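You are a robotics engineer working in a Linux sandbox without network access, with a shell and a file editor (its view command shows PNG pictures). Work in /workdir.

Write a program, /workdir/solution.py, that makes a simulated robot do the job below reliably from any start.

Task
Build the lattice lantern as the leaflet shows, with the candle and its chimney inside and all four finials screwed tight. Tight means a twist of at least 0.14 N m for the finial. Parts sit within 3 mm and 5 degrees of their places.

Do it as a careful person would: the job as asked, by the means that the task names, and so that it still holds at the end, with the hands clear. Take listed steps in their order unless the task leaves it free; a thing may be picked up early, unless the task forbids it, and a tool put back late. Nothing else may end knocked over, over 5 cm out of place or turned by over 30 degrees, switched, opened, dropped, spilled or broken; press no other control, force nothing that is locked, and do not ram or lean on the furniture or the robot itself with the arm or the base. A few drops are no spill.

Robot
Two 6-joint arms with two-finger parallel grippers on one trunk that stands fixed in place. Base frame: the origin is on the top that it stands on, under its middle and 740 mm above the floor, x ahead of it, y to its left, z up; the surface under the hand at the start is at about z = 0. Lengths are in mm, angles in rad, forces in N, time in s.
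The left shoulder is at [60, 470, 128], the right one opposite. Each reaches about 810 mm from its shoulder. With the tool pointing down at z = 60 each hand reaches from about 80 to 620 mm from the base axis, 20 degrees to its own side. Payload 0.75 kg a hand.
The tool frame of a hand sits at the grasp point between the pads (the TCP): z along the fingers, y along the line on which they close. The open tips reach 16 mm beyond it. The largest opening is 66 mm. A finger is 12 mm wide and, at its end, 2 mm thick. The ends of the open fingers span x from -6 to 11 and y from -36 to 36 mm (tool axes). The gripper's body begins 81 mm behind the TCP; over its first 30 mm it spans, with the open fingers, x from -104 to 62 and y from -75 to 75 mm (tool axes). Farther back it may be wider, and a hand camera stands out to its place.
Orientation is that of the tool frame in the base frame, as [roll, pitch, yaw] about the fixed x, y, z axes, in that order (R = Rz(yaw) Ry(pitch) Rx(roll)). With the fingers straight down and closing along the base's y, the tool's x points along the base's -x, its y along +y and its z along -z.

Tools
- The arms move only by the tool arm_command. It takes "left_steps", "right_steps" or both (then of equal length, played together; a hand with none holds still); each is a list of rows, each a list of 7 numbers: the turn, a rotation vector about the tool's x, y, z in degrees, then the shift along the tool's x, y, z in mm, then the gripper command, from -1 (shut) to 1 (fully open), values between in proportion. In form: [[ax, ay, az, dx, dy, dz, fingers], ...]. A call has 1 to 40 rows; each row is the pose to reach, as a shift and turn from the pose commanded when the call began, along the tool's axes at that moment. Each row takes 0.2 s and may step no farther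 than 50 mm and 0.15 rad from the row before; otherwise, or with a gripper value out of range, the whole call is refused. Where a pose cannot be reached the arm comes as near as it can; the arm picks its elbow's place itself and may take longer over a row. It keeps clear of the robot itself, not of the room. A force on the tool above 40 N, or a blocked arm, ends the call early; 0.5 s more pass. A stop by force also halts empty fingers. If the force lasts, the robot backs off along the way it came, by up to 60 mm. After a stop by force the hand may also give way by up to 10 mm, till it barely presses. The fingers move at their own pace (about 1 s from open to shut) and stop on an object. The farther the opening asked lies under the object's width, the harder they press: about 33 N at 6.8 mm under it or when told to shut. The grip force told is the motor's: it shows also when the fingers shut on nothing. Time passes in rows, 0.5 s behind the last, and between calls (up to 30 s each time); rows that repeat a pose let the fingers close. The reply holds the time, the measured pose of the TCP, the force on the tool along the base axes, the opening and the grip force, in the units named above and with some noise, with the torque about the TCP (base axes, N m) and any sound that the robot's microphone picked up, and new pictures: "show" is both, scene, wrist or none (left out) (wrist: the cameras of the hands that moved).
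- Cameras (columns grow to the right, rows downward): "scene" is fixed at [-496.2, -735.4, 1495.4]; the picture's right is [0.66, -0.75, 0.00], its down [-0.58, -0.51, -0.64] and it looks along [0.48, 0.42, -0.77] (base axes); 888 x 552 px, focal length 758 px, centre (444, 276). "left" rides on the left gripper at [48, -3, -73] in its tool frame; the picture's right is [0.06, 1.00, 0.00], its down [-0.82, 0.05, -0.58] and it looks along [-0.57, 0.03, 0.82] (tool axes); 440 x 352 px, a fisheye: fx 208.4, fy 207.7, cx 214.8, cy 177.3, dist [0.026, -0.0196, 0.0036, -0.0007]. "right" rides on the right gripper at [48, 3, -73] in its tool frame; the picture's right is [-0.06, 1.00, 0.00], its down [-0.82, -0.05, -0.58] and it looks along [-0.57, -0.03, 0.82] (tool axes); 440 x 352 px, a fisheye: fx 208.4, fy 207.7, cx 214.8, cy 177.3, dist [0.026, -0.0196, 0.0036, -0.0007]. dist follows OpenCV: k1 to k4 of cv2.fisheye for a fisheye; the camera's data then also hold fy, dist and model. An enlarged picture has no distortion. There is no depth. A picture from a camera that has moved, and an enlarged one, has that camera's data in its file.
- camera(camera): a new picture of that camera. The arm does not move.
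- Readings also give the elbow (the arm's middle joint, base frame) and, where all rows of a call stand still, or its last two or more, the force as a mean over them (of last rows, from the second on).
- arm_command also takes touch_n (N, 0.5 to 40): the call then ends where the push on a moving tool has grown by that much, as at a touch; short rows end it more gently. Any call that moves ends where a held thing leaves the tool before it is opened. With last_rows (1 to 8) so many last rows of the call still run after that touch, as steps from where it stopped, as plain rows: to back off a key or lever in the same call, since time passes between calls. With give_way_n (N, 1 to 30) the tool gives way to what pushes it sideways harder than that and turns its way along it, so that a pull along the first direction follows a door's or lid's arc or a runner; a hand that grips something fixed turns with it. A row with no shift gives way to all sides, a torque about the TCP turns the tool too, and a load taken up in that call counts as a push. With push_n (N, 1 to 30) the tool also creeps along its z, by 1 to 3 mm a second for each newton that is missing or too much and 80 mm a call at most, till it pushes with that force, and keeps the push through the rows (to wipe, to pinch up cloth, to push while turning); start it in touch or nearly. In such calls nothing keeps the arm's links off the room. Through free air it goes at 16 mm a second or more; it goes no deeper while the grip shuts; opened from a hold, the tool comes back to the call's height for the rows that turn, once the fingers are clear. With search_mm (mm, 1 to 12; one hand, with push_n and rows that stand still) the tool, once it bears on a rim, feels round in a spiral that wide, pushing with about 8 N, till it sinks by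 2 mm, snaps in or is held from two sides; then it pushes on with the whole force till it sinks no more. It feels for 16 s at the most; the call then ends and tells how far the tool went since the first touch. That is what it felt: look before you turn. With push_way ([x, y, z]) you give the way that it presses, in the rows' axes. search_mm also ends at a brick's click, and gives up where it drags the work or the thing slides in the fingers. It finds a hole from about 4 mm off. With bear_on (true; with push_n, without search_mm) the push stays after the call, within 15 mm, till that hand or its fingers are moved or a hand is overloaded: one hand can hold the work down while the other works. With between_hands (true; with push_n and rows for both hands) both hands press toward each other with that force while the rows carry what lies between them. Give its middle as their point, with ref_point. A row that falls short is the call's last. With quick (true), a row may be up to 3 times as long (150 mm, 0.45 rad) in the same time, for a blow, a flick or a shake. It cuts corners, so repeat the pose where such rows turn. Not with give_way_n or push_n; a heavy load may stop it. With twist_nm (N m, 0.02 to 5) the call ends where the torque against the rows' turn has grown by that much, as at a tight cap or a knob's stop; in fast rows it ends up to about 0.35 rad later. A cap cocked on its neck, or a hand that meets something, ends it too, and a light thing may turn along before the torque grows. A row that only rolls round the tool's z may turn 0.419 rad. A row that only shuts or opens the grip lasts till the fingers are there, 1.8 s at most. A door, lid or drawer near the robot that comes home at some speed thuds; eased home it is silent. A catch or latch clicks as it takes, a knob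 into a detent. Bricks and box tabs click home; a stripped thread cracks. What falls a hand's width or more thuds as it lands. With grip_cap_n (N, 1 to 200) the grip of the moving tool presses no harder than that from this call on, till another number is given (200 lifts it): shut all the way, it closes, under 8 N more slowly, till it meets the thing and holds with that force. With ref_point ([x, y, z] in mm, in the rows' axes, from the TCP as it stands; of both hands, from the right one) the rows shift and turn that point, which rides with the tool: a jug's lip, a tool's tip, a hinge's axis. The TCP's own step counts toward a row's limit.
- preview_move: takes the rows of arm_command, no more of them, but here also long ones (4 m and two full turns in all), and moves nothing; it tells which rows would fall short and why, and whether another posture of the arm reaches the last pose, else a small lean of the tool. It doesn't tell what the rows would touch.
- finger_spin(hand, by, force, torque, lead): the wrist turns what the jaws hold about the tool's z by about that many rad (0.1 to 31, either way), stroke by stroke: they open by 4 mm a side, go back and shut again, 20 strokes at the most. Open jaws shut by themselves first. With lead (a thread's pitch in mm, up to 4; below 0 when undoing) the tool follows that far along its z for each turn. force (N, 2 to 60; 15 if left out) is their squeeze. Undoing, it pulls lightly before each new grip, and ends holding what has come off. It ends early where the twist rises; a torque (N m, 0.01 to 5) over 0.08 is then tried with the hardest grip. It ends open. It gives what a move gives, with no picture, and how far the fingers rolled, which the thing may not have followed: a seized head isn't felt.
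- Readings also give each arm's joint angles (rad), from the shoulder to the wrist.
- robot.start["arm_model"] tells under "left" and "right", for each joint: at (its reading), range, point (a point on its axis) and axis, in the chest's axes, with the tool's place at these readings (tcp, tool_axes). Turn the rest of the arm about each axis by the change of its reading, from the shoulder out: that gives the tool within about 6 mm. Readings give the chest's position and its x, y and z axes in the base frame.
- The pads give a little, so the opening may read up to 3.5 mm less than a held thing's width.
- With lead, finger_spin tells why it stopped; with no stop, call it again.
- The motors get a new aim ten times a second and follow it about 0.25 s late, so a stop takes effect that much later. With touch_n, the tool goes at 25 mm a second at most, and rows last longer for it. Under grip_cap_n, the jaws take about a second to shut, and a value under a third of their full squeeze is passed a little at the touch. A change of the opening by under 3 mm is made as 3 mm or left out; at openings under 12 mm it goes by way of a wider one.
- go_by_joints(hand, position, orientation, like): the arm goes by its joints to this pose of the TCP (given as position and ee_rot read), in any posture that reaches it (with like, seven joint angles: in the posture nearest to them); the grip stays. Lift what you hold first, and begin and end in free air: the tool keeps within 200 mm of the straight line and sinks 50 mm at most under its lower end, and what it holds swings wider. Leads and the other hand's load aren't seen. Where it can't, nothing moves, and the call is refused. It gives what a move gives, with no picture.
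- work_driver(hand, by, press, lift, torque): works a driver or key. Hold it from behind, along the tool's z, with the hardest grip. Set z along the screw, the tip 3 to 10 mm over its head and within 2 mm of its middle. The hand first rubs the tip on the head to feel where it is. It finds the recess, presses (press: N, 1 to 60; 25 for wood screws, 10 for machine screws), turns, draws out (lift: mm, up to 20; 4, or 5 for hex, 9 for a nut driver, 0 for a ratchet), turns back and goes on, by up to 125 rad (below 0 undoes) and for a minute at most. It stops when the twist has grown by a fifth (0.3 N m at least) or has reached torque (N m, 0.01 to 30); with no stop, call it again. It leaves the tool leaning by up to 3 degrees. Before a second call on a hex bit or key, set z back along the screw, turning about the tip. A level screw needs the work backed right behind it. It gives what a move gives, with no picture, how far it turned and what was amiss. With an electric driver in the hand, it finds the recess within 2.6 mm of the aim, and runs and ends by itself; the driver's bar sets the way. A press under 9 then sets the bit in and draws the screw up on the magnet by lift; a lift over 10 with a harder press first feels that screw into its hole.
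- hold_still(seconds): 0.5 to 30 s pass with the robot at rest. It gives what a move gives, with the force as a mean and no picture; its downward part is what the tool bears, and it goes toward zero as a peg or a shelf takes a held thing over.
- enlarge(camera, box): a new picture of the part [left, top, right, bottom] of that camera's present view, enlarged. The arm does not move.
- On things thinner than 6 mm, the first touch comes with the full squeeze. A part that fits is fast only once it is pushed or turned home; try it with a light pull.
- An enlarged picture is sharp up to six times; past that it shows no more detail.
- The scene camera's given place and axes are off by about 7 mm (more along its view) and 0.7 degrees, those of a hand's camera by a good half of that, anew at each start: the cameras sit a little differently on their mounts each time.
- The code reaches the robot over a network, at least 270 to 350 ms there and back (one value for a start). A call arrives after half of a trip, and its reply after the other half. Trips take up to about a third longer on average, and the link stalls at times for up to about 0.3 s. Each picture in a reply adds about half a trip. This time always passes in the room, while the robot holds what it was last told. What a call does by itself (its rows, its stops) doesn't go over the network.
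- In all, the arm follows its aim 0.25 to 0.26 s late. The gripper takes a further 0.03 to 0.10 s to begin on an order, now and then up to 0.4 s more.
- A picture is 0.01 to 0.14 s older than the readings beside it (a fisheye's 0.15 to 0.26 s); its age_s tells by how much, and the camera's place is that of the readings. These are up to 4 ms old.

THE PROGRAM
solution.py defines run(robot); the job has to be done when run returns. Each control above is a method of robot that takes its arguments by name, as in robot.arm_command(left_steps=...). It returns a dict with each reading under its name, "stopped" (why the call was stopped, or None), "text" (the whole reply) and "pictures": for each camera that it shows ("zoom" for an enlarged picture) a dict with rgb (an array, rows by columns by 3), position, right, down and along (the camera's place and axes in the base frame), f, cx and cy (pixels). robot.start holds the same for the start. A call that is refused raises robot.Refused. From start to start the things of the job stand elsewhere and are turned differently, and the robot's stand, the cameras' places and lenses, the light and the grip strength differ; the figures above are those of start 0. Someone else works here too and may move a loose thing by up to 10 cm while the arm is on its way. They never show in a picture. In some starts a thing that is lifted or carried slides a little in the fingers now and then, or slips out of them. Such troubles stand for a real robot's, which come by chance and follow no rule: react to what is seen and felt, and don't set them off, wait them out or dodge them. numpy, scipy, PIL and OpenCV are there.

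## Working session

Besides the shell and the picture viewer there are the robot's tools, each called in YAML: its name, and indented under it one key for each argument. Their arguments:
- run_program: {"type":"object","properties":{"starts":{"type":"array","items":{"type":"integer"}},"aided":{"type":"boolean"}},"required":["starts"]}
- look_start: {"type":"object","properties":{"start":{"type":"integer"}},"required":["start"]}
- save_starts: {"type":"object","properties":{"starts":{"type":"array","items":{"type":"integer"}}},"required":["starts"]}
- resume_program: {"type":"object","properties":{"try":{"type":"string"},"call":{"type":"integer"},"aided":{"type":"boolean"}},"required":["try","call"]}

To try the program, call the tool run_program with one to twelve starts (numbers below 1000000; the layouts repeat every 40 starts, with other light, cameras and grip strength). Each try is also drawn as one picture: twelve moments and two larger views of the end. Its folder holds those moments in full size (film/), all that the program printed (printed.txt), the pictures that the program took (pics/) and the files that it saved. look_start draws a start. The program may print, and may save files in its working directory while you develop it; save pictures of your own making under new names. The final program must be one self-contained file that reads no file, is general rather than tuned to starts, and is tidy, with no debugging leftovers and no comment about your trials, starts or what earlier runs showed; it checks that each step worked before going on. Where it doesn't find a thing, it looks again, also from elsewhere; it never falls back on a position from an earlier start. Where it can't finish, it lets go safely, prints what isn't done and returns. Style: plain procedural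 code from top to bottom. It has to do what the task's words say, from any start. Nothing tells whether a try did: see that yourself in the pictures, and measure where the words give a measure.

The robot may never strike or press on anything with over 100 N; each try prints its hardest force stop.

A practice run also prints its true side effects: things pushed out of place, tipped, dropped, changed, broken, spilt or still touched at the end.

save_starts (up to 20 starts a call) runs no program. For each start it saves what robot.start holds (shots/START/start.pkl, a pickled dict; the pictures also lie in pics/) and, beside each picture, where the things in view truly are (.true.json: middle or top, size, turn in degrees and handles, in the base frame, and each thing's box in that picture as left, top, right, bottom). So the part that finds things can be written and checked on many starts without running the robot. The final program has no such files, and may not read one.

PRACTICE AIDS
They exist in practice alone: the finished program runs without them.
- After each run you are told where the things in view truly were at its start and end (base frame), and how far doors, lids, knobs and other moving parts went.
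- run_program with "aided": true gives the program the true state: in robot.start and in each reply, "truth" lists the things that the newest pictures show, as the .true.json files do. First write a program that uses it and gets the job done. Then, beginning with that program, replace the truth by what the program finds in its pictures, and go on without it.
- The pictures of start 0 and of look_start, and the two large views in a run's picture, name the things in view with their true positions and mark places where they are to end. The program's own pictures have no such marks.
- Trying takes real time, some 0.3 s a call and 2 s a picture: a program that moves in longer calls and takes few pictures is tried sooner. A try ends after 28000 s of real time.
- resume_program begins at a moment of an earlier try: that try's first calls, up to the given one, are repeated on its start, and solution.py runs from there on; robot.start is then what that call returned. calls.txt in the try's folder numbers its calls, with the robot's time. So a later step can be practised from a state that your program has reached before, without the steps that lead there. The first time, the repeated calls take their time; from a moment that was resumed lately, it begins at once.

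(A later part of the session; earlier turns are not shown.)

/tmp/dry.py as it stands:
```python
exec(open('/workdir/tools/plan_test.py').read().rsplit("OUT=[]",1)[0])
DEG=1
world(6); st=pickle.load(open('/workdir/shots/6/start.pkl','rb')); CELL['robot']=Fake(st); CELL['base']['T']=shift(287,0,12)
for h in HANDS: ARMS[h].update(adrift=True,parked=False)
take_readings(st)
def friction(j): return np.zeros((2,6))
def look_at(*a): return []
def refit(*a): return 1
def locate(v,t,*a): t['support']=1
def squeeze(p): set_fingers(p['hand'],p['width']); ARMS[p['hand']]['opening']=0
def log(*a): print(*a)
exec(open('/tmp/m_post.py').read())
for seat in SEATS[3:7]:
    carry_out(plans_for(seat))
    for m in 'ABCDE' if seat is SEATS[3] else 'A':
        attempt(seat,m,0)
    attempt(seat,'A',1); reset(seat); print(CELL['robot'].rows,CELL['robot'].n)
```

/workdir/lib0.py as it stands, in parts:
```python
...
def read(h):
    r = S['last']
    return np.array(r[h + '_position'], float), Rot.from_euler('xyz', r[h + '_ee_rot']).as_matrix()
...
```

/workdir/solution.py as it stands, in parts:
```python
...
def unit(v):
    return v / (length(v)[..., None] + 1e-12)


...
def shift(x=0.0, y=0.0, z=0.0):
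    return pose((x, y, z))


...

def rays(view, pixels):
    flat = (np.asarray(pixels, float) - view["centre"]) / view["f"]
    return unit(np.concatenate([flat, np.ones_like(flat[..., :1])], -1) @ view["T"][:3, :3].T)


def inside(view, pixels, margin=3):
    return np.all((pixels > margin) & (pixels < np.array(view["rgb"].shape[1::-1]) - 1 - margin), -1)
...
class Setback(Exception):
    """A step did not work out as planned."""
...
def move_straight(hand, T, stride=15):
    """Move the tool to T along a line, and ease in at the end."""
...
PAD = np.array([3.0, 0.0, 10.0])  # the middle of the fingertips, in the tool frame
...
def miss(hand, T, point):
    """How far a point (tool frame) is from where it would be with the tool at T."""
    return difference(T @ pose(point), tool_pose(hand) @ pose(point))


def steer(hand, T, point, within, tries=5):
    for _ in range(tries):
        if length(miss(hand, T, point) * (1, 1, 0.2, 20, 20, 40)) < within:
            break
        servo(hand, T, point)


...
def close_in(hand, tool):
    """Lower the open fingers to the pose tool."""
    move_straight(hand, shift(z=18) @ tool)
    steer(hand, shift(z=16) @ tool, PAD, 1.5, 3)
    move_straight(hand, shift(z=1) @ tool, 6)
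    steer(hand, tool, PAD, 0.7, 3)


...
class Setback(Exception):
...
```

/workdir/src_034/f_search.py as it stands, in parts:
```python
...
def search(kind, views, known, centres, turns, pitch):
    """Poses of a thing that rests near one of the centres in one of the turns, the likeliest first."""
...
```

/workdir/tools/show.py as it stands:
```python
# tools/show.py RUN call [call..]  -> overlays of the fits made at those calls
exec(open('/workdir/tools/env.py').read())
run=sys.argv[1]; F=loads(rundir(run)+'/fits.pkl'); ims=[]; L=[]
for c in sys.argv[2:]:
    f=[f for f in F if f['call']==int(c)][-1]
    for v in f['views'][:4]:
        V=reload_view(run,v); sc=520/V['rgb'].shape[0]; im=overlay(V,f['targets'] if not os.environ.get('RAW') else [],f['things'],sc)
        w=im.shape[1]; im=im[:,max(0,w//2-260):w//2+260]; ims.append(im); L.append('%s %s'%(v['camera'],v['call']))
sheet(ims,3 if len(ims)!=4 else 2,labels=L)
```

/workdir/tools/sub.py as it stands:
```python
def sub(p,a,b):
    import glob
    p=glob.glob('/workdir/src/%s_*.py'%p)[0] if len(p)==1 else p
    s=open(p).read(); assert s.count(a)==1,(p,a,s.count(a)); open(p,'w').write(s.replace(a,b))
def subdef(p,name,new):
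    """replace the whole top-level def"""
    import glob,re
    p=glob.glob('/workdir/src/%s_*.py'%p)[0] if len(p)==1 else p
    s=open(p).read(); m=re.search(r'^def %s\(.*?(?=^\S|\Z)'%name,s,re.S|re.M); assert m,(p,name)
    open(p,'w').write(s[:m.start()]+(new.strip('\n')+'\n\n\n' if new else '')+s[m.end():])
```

```bash
cd /workdir && grep -n -i "setback\|stopped\|STOP" runs/034_start17[145679]/dev.txt | grep -v "twist" | cut -c1-220 | head -50
```

```text
runs/034_start171/dev.txt:268:314 STOPPED stopped in row 6 (right hand): the held thing left the tool; the commanded pose is now the measured one
runs/034_start171/dev.txt:269:314 SETBACK stopped in row 6 (right hand): the held thing left the tool; the commanded pose is now the measured one
runs/034_start171/dev.txt:428:530 STOPPED stopped in row 6 (left hand): the held thing left the tool; the commanded pose is now the measured one
runs/034_start171/dev.txt:429:530 SETBACK stopped in row 6 (left hand): the held thing left the tool; the commanded pose is now the measured one
runs/034_start171/dev.txt:754:937 STOPPED stopped in row 15 (left hand): the torque grew by the amount asked; the commanded pose is now the measured one
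runs/034_start171/dev.txt:871:1115 STOPPED stopped in row 34 (left hand): the torque grew by the amount asked; the commanded pose is now the measured one
runs/034_start171/dev.txt:963:1248 STOPPED stopped in row 32 (right hand): the torque grew by the amount asked; the commanded pose is now the measured one
runs/034_start171/dev.txt:1060:1393 STOPPED stopped in row 9 (right hand): the torque grew by the amount asked; the commanded pose is now the measured one
runs/034_start174/dev.txt:183:220 STOPPED stopped in row 8 (left hand): the force on the tool passed its limit at 40 N (the readings are from after the stop); the commanded pose is now the measured one
runs/034_start174/dev.txt:184:220 SETBACK stopped in row 8 (left hand): the force on the tool passed its limit at 40 N (the readings are from after the stop); the commanded pose is now the measured one
runs/034_start174/dev.txt:630:858 SETBACK the panel is not where it was
runs/034_start174/dev.txt:774:1053 STOPPED stopped in row 8 (left hand): the torque grew by the amount asked; the commanded pose is now the measured one
runs/034_start174/dev.txt:881:1206 STOPPED stopped in row 27 (left hand): the torque grew by the amount asked; the commanded pose is now the measured one
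runs/034_start174/dev.txt:963:1329 STOPPED stopped in row 26 (right hand): the torque grew by the amount asked; the commanded pose is now the measured one
runs/034_start174/dev.txt:1053:1464 STOPPED stopped in row 32 (right hand): the torque grew by the amount asked; the commanded pose is now the measured one
runs/034_start175/dev.txt:661:784 SETBACK the finial is not where it was
runs/034_start175/dev.txt:751:926 STOPPED stopped in row 38 (left hand): the torque grew by the amount asked; the commanded pose is now the measured one
runs/034_start175/dev.txt:772:958 STOPPED stopped in row 6 (left hand): the held thing left the tool; the commanded pose is now the measured one
runs/034_start175/dev.txt:773:958 SETBACK stopped in row 6 (left hand): the held thing left the tool; the commanded pose is now the measured one
runs/034_start175/dev.txt:848:1081 STOPPED stopped in row 34 (left hand): the torque grew by the amount asked; the commanded pose is now the measured one
runs/034_start175/dev.txt:872:1115 STOPPED stopped in row 7 (right hand): the held thing left the tool; the commanded pose is now the measured one
runs/034_start175/dev.txt:873:1115 SETBACK stopped in row 7 (right hand): the held thing left the tool; the commanded pose is now the measured one
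runs/034_start175/dev.txt:959:1239 STOPPED stopped in row 38 (right hand): the torque grew by the amount asked; the commanded pose is now the measured one
runs/034_start175/dev.txt:1052:1375 STOPPED stopped in row 30 (right hand): the torque grew by the amount asked; the commanded pose is now the measured one
runs/034_start176/dev.txt:173:179 SETBACK the cup is not where it was
runs/034_start176/dev.txt:594:724 STOPPED stopped in row 8 (right hand): the held thing left the tool; the commanded pose is now the measured one
runs/034_start176/dev.txt:595:724 SETBACK stopped in row 8 (right hand): the held thing left the tool; the commanded pose is now the measured one
runs/034_start176/dev.txt:632:776 STOPPED stopped in row 16 (left hand): the held thing left the tool; the commanded pose is now the measured one
runs/034_start176/dev.txt:633:776 SETBACK stopped in row 16 (left hand): the held thing left the tool; the commanded pose is now the measured one
runs/034_start176/dev.txt:715:896 STOPPED stopped in row 35 (left hand): the torque grew by the amount asked; the commanded pose is now the measured one
runs/034_start176/dev.txt:814:1046 STOPPED stopped in row 24 (left hand): the torque grew by the amount asked; the commanded pose is now the measured one
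runs/034_start176/dev.txt:911:1186 STOPPED stopped in row 27 (right hand): the torque grew by the amount asked; the commanded pose is now the measured one
runs/034_start176/dev.txt:1018:1349 STOPPED stopped in row 35 (right hand): the torque grew by the amount asked; the commanded pose is now the measured one
runs/034_start177/dev.txt:635:778 STOPPED stopped in row 6 (right hand): the held thing left the tool; the commanded pose is now the measured one
runs/034_start177/dev.txt:636:778 SETBACK stopped in row 6 (right hand): the held thing left the tool; the commanded pose is now the measured one
runs/034_start177/dev.txt:670:827 STOPPED stopped in row 10 (left hand): the held thing left the tool; the commanded pose is now the measured one
runs/034_start177/dev.txt:671:827 SETBACK stopped in row 10 (left hand): the held thing left the tool; the commanded pose is now the measured one
runs/034_start177/dev.txt:771:968 STOPPED stopped in row 24 (left hand): the torque grew by the amount asked; the commanded pose is now the measured one
runs/034_start177/dev.txt:858:1104 STOPPED stopped in row 27 (left hand): the torque grew by the amount asked; the commanded pose is now the measured one
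runs/034_start177/dev.txt:945:1230 STOPPED stopped in row 36 (right hand): the torque grew by the amount asked; the commanded pose is now the measured one
runs/034_start177/dev.txt:1041:1373 STOPPED stopped in row 32 (right hand): the torque grew by the amount asked; the commanded pose is now the measured one
runs/034_start179/dev.txt:717:889 STOPPED stopped in row 38 (left hand): the torque grew by the amount asked; the commanded pose is now the measured one
runs/034_start179/dev.txt:819:1048 STOPPED stopped in row 21 (left hand): the torque grew by the amount asked; the commanded pose is now the measured one
runs/034_start179/dev.txt:913:1186 STOPPED stopped in row 34 (right hand): the torque grew by the amount asked; the commanded pose is now the measured one
runs/034_start179/dev.txt:949:1240 STOPPED stopped in row 8 (right hand): the held thing left the tool; the commanded pose is now the measured one
runs/034_start179/dev.txt:950:1240 SETBACK stopped in row 8 (right hand): the held thing left the tool; the commanded pose is now the measured one
runs/034_start179/dev.txt:1058:1403 STOPPED stopped in row 31 (right hand): the torque grew by the amount asked; the commanded pose is now the measured one
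```

```bash
cd /workdir && sed -n 150,215p runs/034_start174/dev.txt | cut -c1-200; sed -n 205,228p runs/034_start174/calls.txt | cut -c1-160
```

```text
172 PLAN finial left tilt 100 w 21 drop 0 merit -11 [233.  14.  24.] lean 102 [124. 163.  13.]
176  fit finial 0.50 | l175 0.48 s176 0.51 | [ 0.3  0.3 -0.1 -0.3  0.3  0.3] [ 0.2 -0.1  0.1  0.   0.   0. ]
177   move_ -> [ 0.3 -0.  -0.3 -0.1  0.  -0.1] z 41.3 lead [ 2 -3  4 -1 -9  1] Fz 6
178   move_ -> [-0.1 -0.  -0.2 -0.1 -0.1 -0.2] z 24.1 lead [  2  -4   6  -1 -11   7] Fz 5
179   fingers left [ 0 33] 19.5 33.1 z 33.2
180   move_ -> [ 0.1 -0.1  0.3  0.  -0.1  0.2] z 69.0 lead [  2 -47 -15   3   2  -3] Fz -9
183   move_ -> [ 0.7  0.4 -1.1  0.7  0.1  0.1] z 38.4 lead [ 3  6 -4 -1  4 -2] Fz 7
184   servo [ 1.  -2.   0.6] z 34.8
185   servo [ 0.1 -1.5  1.2] z 34.2
186   servo [-0.2 -1.1  1.3] z 34.1
187   move_ -> [-0.8  2.  -2.5  0.5  0.   0. ] z 17.8 lead [-2  2  5  3 -6 -1] Fz 7
188   servo [-0.2  1.  -1. ] z 15.3
190   fingers left [29] 29.5 0.0 z 24.9
191   move_ -> [-0.4  0.6 -0.7  0.2  0.1 -0.1] z 60.6 lead [  0 -31 -14   1   3  -1] Fz -10
193 PIN finial [115. 174.   9.] by [ 0.  0. -4.] lean 101 sc 0.52 s 0.59
193 PLAN finial right tilt 60 w 21 drop 0 merit -4 [229. -90.  25.] lean 101 [ 443. -468.    4.]
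197  fit finial 0.65 | r196 0.65 s197 0.00 | [ 0.6  0.7 -0.8 -1.4 -2.3  0.2] [-0.  -0.   0.1  0.   0.  -0. ]
198   move_ -> [ 0.5  0.1  1.2 -0.2 -0.4  0.1] z 39.5 lead [  4  -2   0 -11  -1   4] Fz 4
199   move_ -> [ 0.4 -0.4  0.8  0.1  0.2 -0.2] z 22.9 lead [ 2 -6  3 -6 -7  3] Fz 4
200   fingers right [ 0 33] 19.5 32.9 z 31.9
201   move_ -> [ 0.5 -1.5 -0.4 -0.2 -0.1 -0.1] z 69.3 lead [  0 -44 -11  -3   3  -3] Fz -8
203   move_ -> [-0.3  0.2  1.5 -0.  -0.1  0.2] z 24.4 lead [ 1 -7  5  1 -6  2] Fz 3
204   move_ -> [-0.4  0.3  0.7 -0.  -0.   0.2] z 3.2 lead [ 4 -6  5  0 -7  0] Fz 6
205   servo [-0.4  0.2  0.7] z 12.7
207   fingers right [29] 29.5 0.0 z 18.9
208   move_ -> [-2.4 -0.3 -1.2 -0.   0.4  0.2] z 59.0 lead [  1 -48  -5  -3   0  -3] Fz -6
210 PIN finial [ 445. -468.   15.] by [ 8.  1. -3.] lean 0 sc 0.50 s 0.58
210 PLAN finial left tilt -95 w 30 drop 0 merit -43 [186.  55.  12.] lean 101 [105.  -7.  13.]
215  fit finial 0.60 | l214 0.59 s215 0.58 | [-0.1 -0.6  0.5  0.1 -0.   0.2] [ 0.2 -0.  -0.   0.   0.   0. ]
216   move_ -> [ -1.    5.5 -12.1   1.7   0.8   0.2] z 41.4 lead [ 1 19 13 -5 -8  4] Fz 23
217   servo [ -1.3   6.  -14.2] z 41.5
218   servo [ -1.1   6.3 -14.3] z 41.6
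219   servo [ -1.1   6.1 -14.3] z 41.6
220 STOPPED stopped in row 8 (left hand): the force on the tool passed its limit at 40 N (the readings are from after the stop); the commanded pose is now the measured one
220 SETBACK stopped in row 8 (left hand): the force on the tool passed its limit at 40 N (the readings are from after the stop); the commanded pose is now the measured one
223   fingers left [44.] 44.5 0.1 z 51.5
224   move_ -> [-0.7  0.  -0.2 -0.  -0.   0.1] z 87.6 lead [ -1 -43 -12   5  -1  -7] Fz -10
226 PIN finial [190.  69.  10.] by [0. 0. 0.] lean 101 sc 0.55 s 0.57
268 SURVEY [  50. -550.  570.  420.]
268 PIN frame [ 405. -221.   18.] by [1. 2. 0.] lean 0 sc 0.29 s 0.71
274 PIN frame [ 405. -221.   19.] by [-0.  0.  0.] lean 0 sc 0.28 s 0.71
274 PIN cup [ 266. -191.   21.] by [ 3. -0.  0.] lean 0 sc 0.36 s 0.69
279 PIN cup [ 265. -190.   21.] by [-0.  0. -0.] lean 0 sc 0.38 s 0.73
279 PIN candle [ 224. -254.   43.] by [0. 0. 1.] lean 0 sc 0.70 s 0.73
284 PIN candle [ 224. -255.   41.] by [-0. -0. -2.] lean 0 sc 0.86 s 0.77
284 PIN chimney [ 227. -398.   64.] by [ 0. -2. -0.] lean 0 sc 0.23 s 0.45
290 PIN chimney [ 227. -399.   63.] by [ 0. -0. -1.] lean 0 sc 0.34 s 0.47
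290 PIN hood [ 443. -358.   39.] by [-1. -1.  2.] lean 0 sc 0.32 s 0.71
296 PIN hood [ 443. -358.   39.] by [ 0.  0. -0.] lean 0 sc 0.37 s 0.70
296 PIN finial [ 285. -258.   21.] by [ 2.  1. -0.] lean 101 sc 0.57 s 0.57
301 PIN finial [ 285. -258.   21.] by [ 0.  0. -0.] lean 101 sc 0.48 s 0.64
301 PIN finial [ 445. -468.   15.] by [ 1.  2. -0.] lean 0 sc 0.56 s 0.68
306 PIN finial [ 445. -468.   14.] by [-0. -0. -0.] lean 1 sc 0.57 s 0.60
306 PIN finial [190.  68.   9.] by [-2. -0. -1.] lean 105 sc 0.49 s 0.48
312 PIN finial [191.  69.   9.] by [ 0.  1. -0.] lean 102 sc 0.53 s 0.55
312 PIN finial [115. 174.   9.] by [-2.  0. -0.] lean 100 sc 0.45 s 0.54
317 PIN finial [116. 174.   9.] by [ 0.  1. -0.] lean 101 sc 0.52 s 0.67
317 PLAN finial left tilt 20 w 0 drop NUDGE merit -13 [214.  55.  14.] lean 0 [189.  69.  14.]
319   move_ -> [0.  0.7 0.5 0.3 0.2 0.2] z 37.7 lead [-1 -2  0  0  0 -4] Fz 5
320   move_ -> [ 0.5  1.1  0.6 -0.1  0.  -0.1] z 20.6 lead [  1  -8  10   0 -10  -1] Fz 4
321   servo [0.6 0.7 0.6] z 19.6
322   servo [0.6 0.7 0.6] z 19.6
323   servo [0.6 0.7 0.6] z 19.6
324   move_ -> [ 0.1  1.3  0.5  0.4  0.3 -0. ] z 19.6 lead [ -1 -45   1  -5   1   0] Fz -2
326   fingers left [13.] 12.7 0.0 z 27.4
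327   move_ -> [-0.4  0.8 -0.6 -0.   0.1 -0.2] z 64.7 lead [  0 -48  -9   0  -2   6] Fz -9
205 686.7 s arm_command
206 687.9 s arm_command
207 689.5 s arm_command
208 692.5 s arm_command
209 692.8 s enlarge
210 693.3 s enlarge
211 697.8 s arm_command
212 702.6 s arm_command
213 709.2 s arm_command
214 709.6 s enlarge
215 710.3 s enlarge
216 713.0 s arm_command
217 714.0 s arm_command
218 715.2 s arm_command
219 716.3 s arm_command
220 718.6 s arm_command
221 719.7 s go_by_joints
222 720.7 s arm_command
223 722.2 s arm_command
224 725.1 s arm_command
225 725.5 s enlarge
226 726.1 s enlarge
227 729.1 s arm_command
228 734.2 s arm_command
```

```bash
cd /workdir && python3 - <<'E'
import glob,re
import numpy as np
zs=[]
for f in sorted(glob.glob('runs/03[0234]_start*/dev.txt')):
    L=open(f).read().split('\n')
    for i,l in enumerate(L):
        m=re.search(r'move_ -> \[([^\]]*)\]',l)
        if m and re.search(r'PLAN',' '.join(L[i-2:i])) and 'move_' not in L[i-1]:
            v=[float(x) for x in m.group(1).split()]
            zs.append(v[2])
            if v[2]<-3: print(f.split('/')[1],l[:110],'|',L[i-2][:50])
print(len(zs),np.percentile(zs,[0,1,5,50,95,99,100]))
E
ls runs/034_start174/pics | sed -n 1,3p; ls runs/034_start174 | head -20; python3 tools/show.py 034_start174 214 215 225 226
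```

```text
032_start104 797   move_ -> [ 0.4 -1.4 -3.5 -0.5  0.1 -0.4] z 194.5 lead [  2 -29  10   1  -7   7] Fz 4 | 792 PLAN frame right tilt 10 w 30 drop 0 merit -1 
032_start88 510   move_ -> [-0.8 -0.6 -4.7  0.2  0.5 -0.1] z 149.9 lead [ 1 -8  7 -6 -9  5] Fz 5 | 504 PLAN post left tilt 15 w 22 drop 0 merit -5 [4
034_start174 216   move_ -> [ -1.    5.5 -12.1   1.7   0.8   0.2] z 41.4 lead [ 1 19 13 -5 -8  4] Fz 23 | 210 PLAN finial left tilt -95 w 30 drop 0 merit -4
1145 [-12.1    -2.1    -1.3     0.      2.4     4.368   8.1  ]
000_left.json
000_left.png
000_right.json
calls.txt
dev.txt
film
film.png
fits.pkl
jpg0.pkl
jpg1.pkl
jpg2.pkl
jpg3.pkl
jpg4.pkl
jpg5.pkl
moves.pkl
pics
pins.pkl
printed.txt
reads.pkl
solution.py
states.pkl
surveys.pkl
views.pklTraceback (most recent call last):
  File "/workdir/tools/show.py", line 5, in <module>
    f=[f for f in F if f['call']==int(c)][-1]
      ~~~~~~~~~~~~~~~~~~~~~~~~~~~~~~~~~~~^^^^
IndexError: list index out of range
```

```bash
cd /workdir && python3 tools/show.py 034_start174 215
```

```text
(no output)
```

View /tmp/m.png

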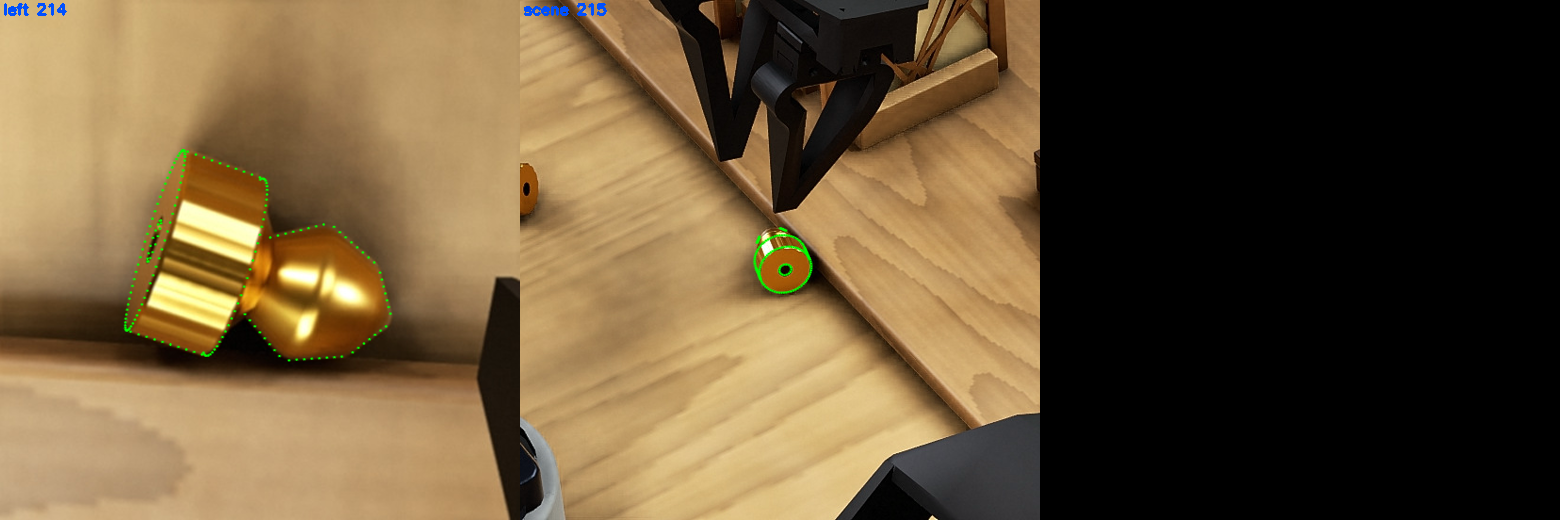

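```bash
cd /workdir && python3 - <<'E'
import glob,re
import numpy as np
zs=[]
for f in sorted(glob.glob('runs/0[23][0-9]_start*/dev.txt')):
    if int(f[5:8])<28: continue
    L=open(f).read().split('\n'); want=None
    for l in L:
        if re.search(r'PLAN|JOG',l): want=l
        if 'SETBACK' in l: want=None
        m=re.search(r'move_ -> \[([^\]]*)\]',l)
        if m and want:
            v=[float(x) for x in m.group(1).split()]
            zs.append(v[2])
            if v[2]<-3.5: print(f.split('/')[1],l[:100],'|',want[:50])
            want=None
print(len(zs),np.percentile(zs,[0,1,5,50,95,99,100]))
E
grep -n "JOG" tools/hooks.py; grep -h -B8 -A3 JOG runs/034_start170/dev.txt | head -30 | cut -c1-130
```

```text
032_start88 510   move_ -> [-0.8 -0.6 -4.7  0.2  0.5 -0.1] z 149.9 lead [ 1 -8  7 -6 -9  5] Fz 5 | 504 PLAN post left tilt 15 w 22 drop 0 merit -5 [4
034_start174 216   move_ -> [ -1.    5.5 -12.1   1.7   0.8   0.2] z 41.4 lead [ 1 19 13 -5 -8  4] Fz 23 | 210 PLAN finial left tilt -95 w 30 drop 0 merit -4
1781 [-12.1   -2.    -1.4    0.1    2.4    4.24   8.1 ]
94:    log('JOG'); f(*a)
369   move_ -> [-0.2 -0.4  1.4 -0.2  0.1 -0.2] z 67.3 lead [  3  -4   1 -12  -3   9] Fz 6
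370   move_ -> [-0.1 -0.3  2.7 -0.4  0.1  0. ] z 43.3 lead [  5  -7   4 -13  -6   9] Fz 3
371   move_ -> [-0.3 -0.4  1.9 -0.4 -0.   0.2] z 35.1 lead [  5  -9  11 -16 -13   9] Fz 5
373   fingers left [30] 29.7 0.0 z 155.5
374   move_ -> [-0.1 -0.7 -2.1  0.2  0.5  0.2] z 197.5 lead [  0 -43 -18   5   5 -13] Fz -7
377  fit post 0.67 base 0.70 | l375 0.66 r376 0.65 s377 0.74 | [-0.   0.3  3.9  0.2  0.4 -1.5] [-0. -0.  0.  0.  0.  0.]
377  fit post 0.67 base 0.69 | l375 0.67 r376 0.65 s377 0.74 | [-0.2  0.8 -1.  -0.1  0.1 -1.3] [-0. -0.  0.  0.  0. -0.]
377 RESULT post False [ 1.  -0.   6.2  0.1 -0.3 -1.5] 0.67
377 JOG
382  fit post 0.64 base 0.69 | r381 0.68 s382 0.63 | [-0.4 -0.  -0.4 -0.2  0.3 -0. ] [ 0.   0.1  0.   0.   0.  -0. ]
383   move_ -> [-0.4 -0.1  0.5 -0.2  0.   0. ] z 127.5 lead [ 2 -2 -1  3 -1 -2] Fz 5
384   move_ -> [ 0.5 -0.5  1.2 -0.2  0.  -0.2] z 109.8 lead [ 3 -3 -2 -1  0  2] Fz 5
--
437   move_ -> [-0.5 -0.2  2.  -0.3  0.1 -0.1] z 34.0 lead [  0  -8   6 -12  -8  11] Fz 4
438   move_ -> [-0.9  3.4 -2.4  0.8  0.2  0.1] z 29.4 lead [ 0  0  1  0  5 -4] Fz 9
439   sway -> [ 0.9 -3.6  5.5 -0.8 -0.4 -0. ] z 20.5 lead [-2 -7 -3  2 -2 -3] Fz 0
441   fingers left [30] 29.7 0.1 z 141.9
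442   move_ -> [-1.3  0.3 -3.   0.1  0.4  0.2] z 183.1 lead [ -1 -45  -8   1  -2  -7] Fz -8
445  fit post 0.67 base 0.66 | l443 0.57 r444 0.66 s445 0.65 | [-0.2  1.1  3.7  0.2  0.  -0.4] [ 0.   0.1  0.   0.   0.  -0. ]
445  fit post 0.52 base 0.64 | l443 0.49 r444 0.61 s445 0.65 | [ 1.1 -2.1  4.  -0.3 -0.5  0.2] [-0.   0.2  0.   0.   0.  -0. ]
445 RESULT post False [ 0.4 -0.4  5.7  0.  -0.2 -0.2] 0.67
445 JOG
450  fit post 0.72 base 0.65 | r449 0.65 s450 0.65 | [-0.2 -0.2 -0.  -0.2  0.3 -1. ] [0. 0. 0. 0. 0. 0.]
451   move_ -> [-0.8 -0.5  1.2 -0.1 -0.   0.3] z 126.8 lead [ 2 -6  3 -5 -3  0] Fz 5
452   move_ -> [ 1.6 -1.2  0.4 -0.3  0.1  0.2] z 110.6 lead [-2 -3  1 -4 -2 -5] Fz 6
--
627   move_ -> [ 0.4 -0.3  0.9 -0.1 -0.2  0. ] z 36.4 lead [-3 -5  3  0 -8  2] Fz 6
628   move_ -> [-0.7  1.4 -2.5  0.5  0.1 -0.1] z 29.5 lead [-4  2  3  2 -4  2] Fz 10
629   sway -> [ 0.3 -1.9  5.2 -0.4 -0.   0.1] z 20.8 lead [-3 -4 -7  1  5  0] Fz -1
631   fingers left [30] 29.7 0.1 z 142.5
```

```bash
cd /workdir && python3 - <<'E'
exec(open('tools/sub.py').read())
sub('h', '''    move_straight(hand, shift(z=18) @ tool)
    steer(hand, shift(z=16) @ tool, PAD, 1.5, 3)
''', '''    move_straight(hand, shift(z=18) @ tool)
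    if miss(hand, shift(z=18) @ tool, PAD)[2] < -9:
        raise Setback(f"the {hand} hand is held up on its way down")
    steer(hand, shift(z=16) @ tool, PAD, 1.5, 3)
''')
E
cat src/*.py > solution.py && cp -r src src_035 && python3 -m py_compile solution.py && wc solution.py && awk 'length>120' solution.py | wc -l; python3 -m pyflakes solution.py 2>&1 | head; grep -n -i "open(\|pickle\|truth\|log(\|debug\|trial\|start [0-9]\|print(" solution.py; python3 - <<'E'
import ast,re
s=open('/workdir/solution.py').read(); t=ast.parse(s)
names=[n.name for n in t.body if isinstance(n,(ast.FunctionDef,ast.ClassDef))]+[x.id for n in t.body if isinstance(n,ast.Assign) for x in ast.walk(n.targets[0]) if isinstance(x,ast.Name)]
used=[n.id for n in ast.walk(t) if isinstance(n,ast.Name) and isinstance(n.ctx,ast.Load)]
print('unused',[n for n in names if n not in used], 'dups',[n for n in set(names) if names.count(n)>1])
E
cat tools/dry.py | head -40; df -h /workdir | tail -1
```

```text
 1897 11948 93598 solution.py
0
python3.13: No module named pyflakes
337:    """For each trial step and contour point: how well an edge matches it, and where that edge is."""
360:            trials = random.normal(size=(1200, len(moved))) * random.uniform(0.4, 1.3, (1200, 1))
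362:            scores = match(trials, slopes[few], offset[few], strength[few], blur)[0] @ weight[few]
363:            steps = np.vstack([steps, trials[np.argsort(-scores)[:24]]])
606:def is_in_the_open(hand, joints, things):
616:    while not is_in_the_open(hand, joints, things):
916:        tint = np.log(smooth(view["rgb"]) + 12) @ np.float32(TINTS[kind])
1235:    return 12 * np.log(room / 20) + min(map(comfort, postures)) - 100 * tool[2, 1] ** 2 - 6 * failures
1761:            print(f"Trying again: {setback}.")
1889:        print("The lantern is built and its finials are tight.")
1891:        print(f"Giving up: {setback}. Not done: {', '.join(step[0] for step in steps)}.")
1895:        print("The hands could not be taken back to their rest.")
unused ['rays'] dups []
# end-to-end dry run of solution.py: ideal arms, line drawings as pictures, injected faults. tools/dry.py START [fault rate]
import sys,os
exec(open('/workdir/tools/plan_test.py').read().rsplit("OUT=[]",1)[0])
s=int(sys.argv[1]); RATE=float(sys.argv[2]); world(s); TRUE=[t for t in THINGS if t['kind'] not in('room','margin')]
os.makedirs('/tmp/dry%d'%s,exist_ok=True); os.chdir('/tmp/dry%d'%s); os.system('rm -f *')
G={}; exec(compile(open('/workdir/solution.py').read(),'/workdir/solution.py','exec'),G); rnd=np.random.default_rng(s)
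class Rob(Fake):
    held=None; strokes=0
    def enlarge(s,camera,box):
        T=camera_pose(s.start['pictures']['scene']) if camera=='scene' else s.T[camera]@G['ARMS'][camera]['given mount']
        L=s.start['pictures'][camera]; b=(np.reshape(box,(2,2))-(L['cx'],L['cy']))/L['f']; b=b if camera=='scene' else np.tan(b)
        f=440/np.ptp(b,axis=0).max(); c=220-f*b.mean(0); p={'f':f,'cx':c[0],'cy':c[1],'rgb':np.full((440,440,3),120,np.uint8)}; v=make_view(p,T); im=np.zeros((440,440),np.float32)
        for t in TRUE:
            if not inside(v,project(v,middle_of(t)),-300) and t['kind'] not in('board','leaflet') or t['kind'] in('peg','holder'): continue
            if t['kind'] in TINTS: cv2.circle(p['rgb'],tuple(project(v,middle_of(t)).astype(int).tolist()),int(9*f/length(middle_of(t)-T[:3,3])),(190,60,60) if t['kind']=='candle' else (150,150,30),-1)
            for k in [t]+([dict(t,kind='wick')] if t['kind']=='candle' else []):
                P,W=contour(k,T[:3,3])
                if not len(P): continue
                m=~hidden(T[:3,3],P,TRUE)&(apply(inverse(T),P)[:,2]>20)&inside(v,project(v,P),-10); h=SHAPES[k['kind']]['spacing']*.6
                for a,b in zip(project(v,P[m]-h*W[m]),project(v,P[m]+h*W[m])):
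                    n=unit(b-a)[::-1]*(1,-1)
                    for sg in(1,-1): cv2.line(p['rgb'],tuple(((a+sg*.8*n)*16).astype(int).tolist()),tuple(((b+sg*.8*n)*16).astype(int).tolist()),(120,120+60*sg,120+60*sg),1,cv2.LINE_AA,4)
        return {'pictures':{'zoom':p}}
    def arm_command(s,**k):
        h='left' if 'left_steps' in k else 'right'; super().arm_command(**k); s.r['stopped']=None; s.r['clock']=s.rows*.1
        if s.held and s.held[0]==h:
            t=s.held[1]; t['T']=s.T[h]@s.held[2]
            if t['kind']=='base': t['T']=shift(*t['T'][:2,3],12)
            elif rnd.random()<RATE/2: s.held[2]=pose(PAD)@turn(y=rnd.normal()*.12)@pose(-PAD)@s.held[2]; print('slide')
            if s.r[h+'_width']>1:
                s.held=None; near=[x for x in G['SEATS'] if x['kind']==t['kind'] and length(difference(TRUE[0]['T']@x['T'],t['T'])[:2])<9]
                if near: t['T']=TRUE[0]['T']@near[0]['T']@shift(z=6*(t['kind']=='post' and rnd.random()<.3))
                elif t['kind']!='base':
                    l=lean_of(t['T']); want=np.radians(RESTS[t['kind']][int(l>1)][0]); ax=unit(np.cross(UP,t['T'][:3,2])); m=middle_of(t)
                    t['T']=pose(m)@turn(*ax*(want-l))@pose(-m)@t['T']; t['T']=shift(z=ground(m[None])[0]-apply(t['T'],SHAPES[t['kind']]['corners'])[:,2].min())@t['T']
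        elif s.r[h+'_width']<1:
            plan=G['CELL']['under way']; kind=plan['thing']['kind'].replace('rod','base'); t=min([t for t in TRUE if t['kind']==kind],key=lambda t:length(middle_of(t)-middle_of(plan['thing'])))
            s.held=[h,t,inverse(s.T[h])@t['T'],plan['width']]
        if abs(s.r[h+'_width']-25)<.01:
            for t in TRUE:
/dev/vda        252G   21G   61G  26% /
```

```bash
cd /workdir && grep -ln "rays(" tools/*.py; python3 - <<'E'
exec(open('tools/sub.py').read())
sub('c', '''def rays(view, pixels):
    flat = (np.asarray(pixels, float) - view["centre"]) / view["f"]
    return unit(np.concatenate([flat, np.ones_like(flat[..., :1])], -1) @ view["T"][:3, :3].T)


''', '')
E
cat src/*.py > solution.py && rm -rf src_035 && cp -r src src_035 && grep -c "rays" solution.py; timeout 560 python3 tools/dry.py 3 0 2>&1 | tail -8; md5sum solution.py
```

```text
tools/det_test.py
0
The lantern is built and its finials are tight.
88647f5f3338d2e7063b8c25c8195898  solution.py
```

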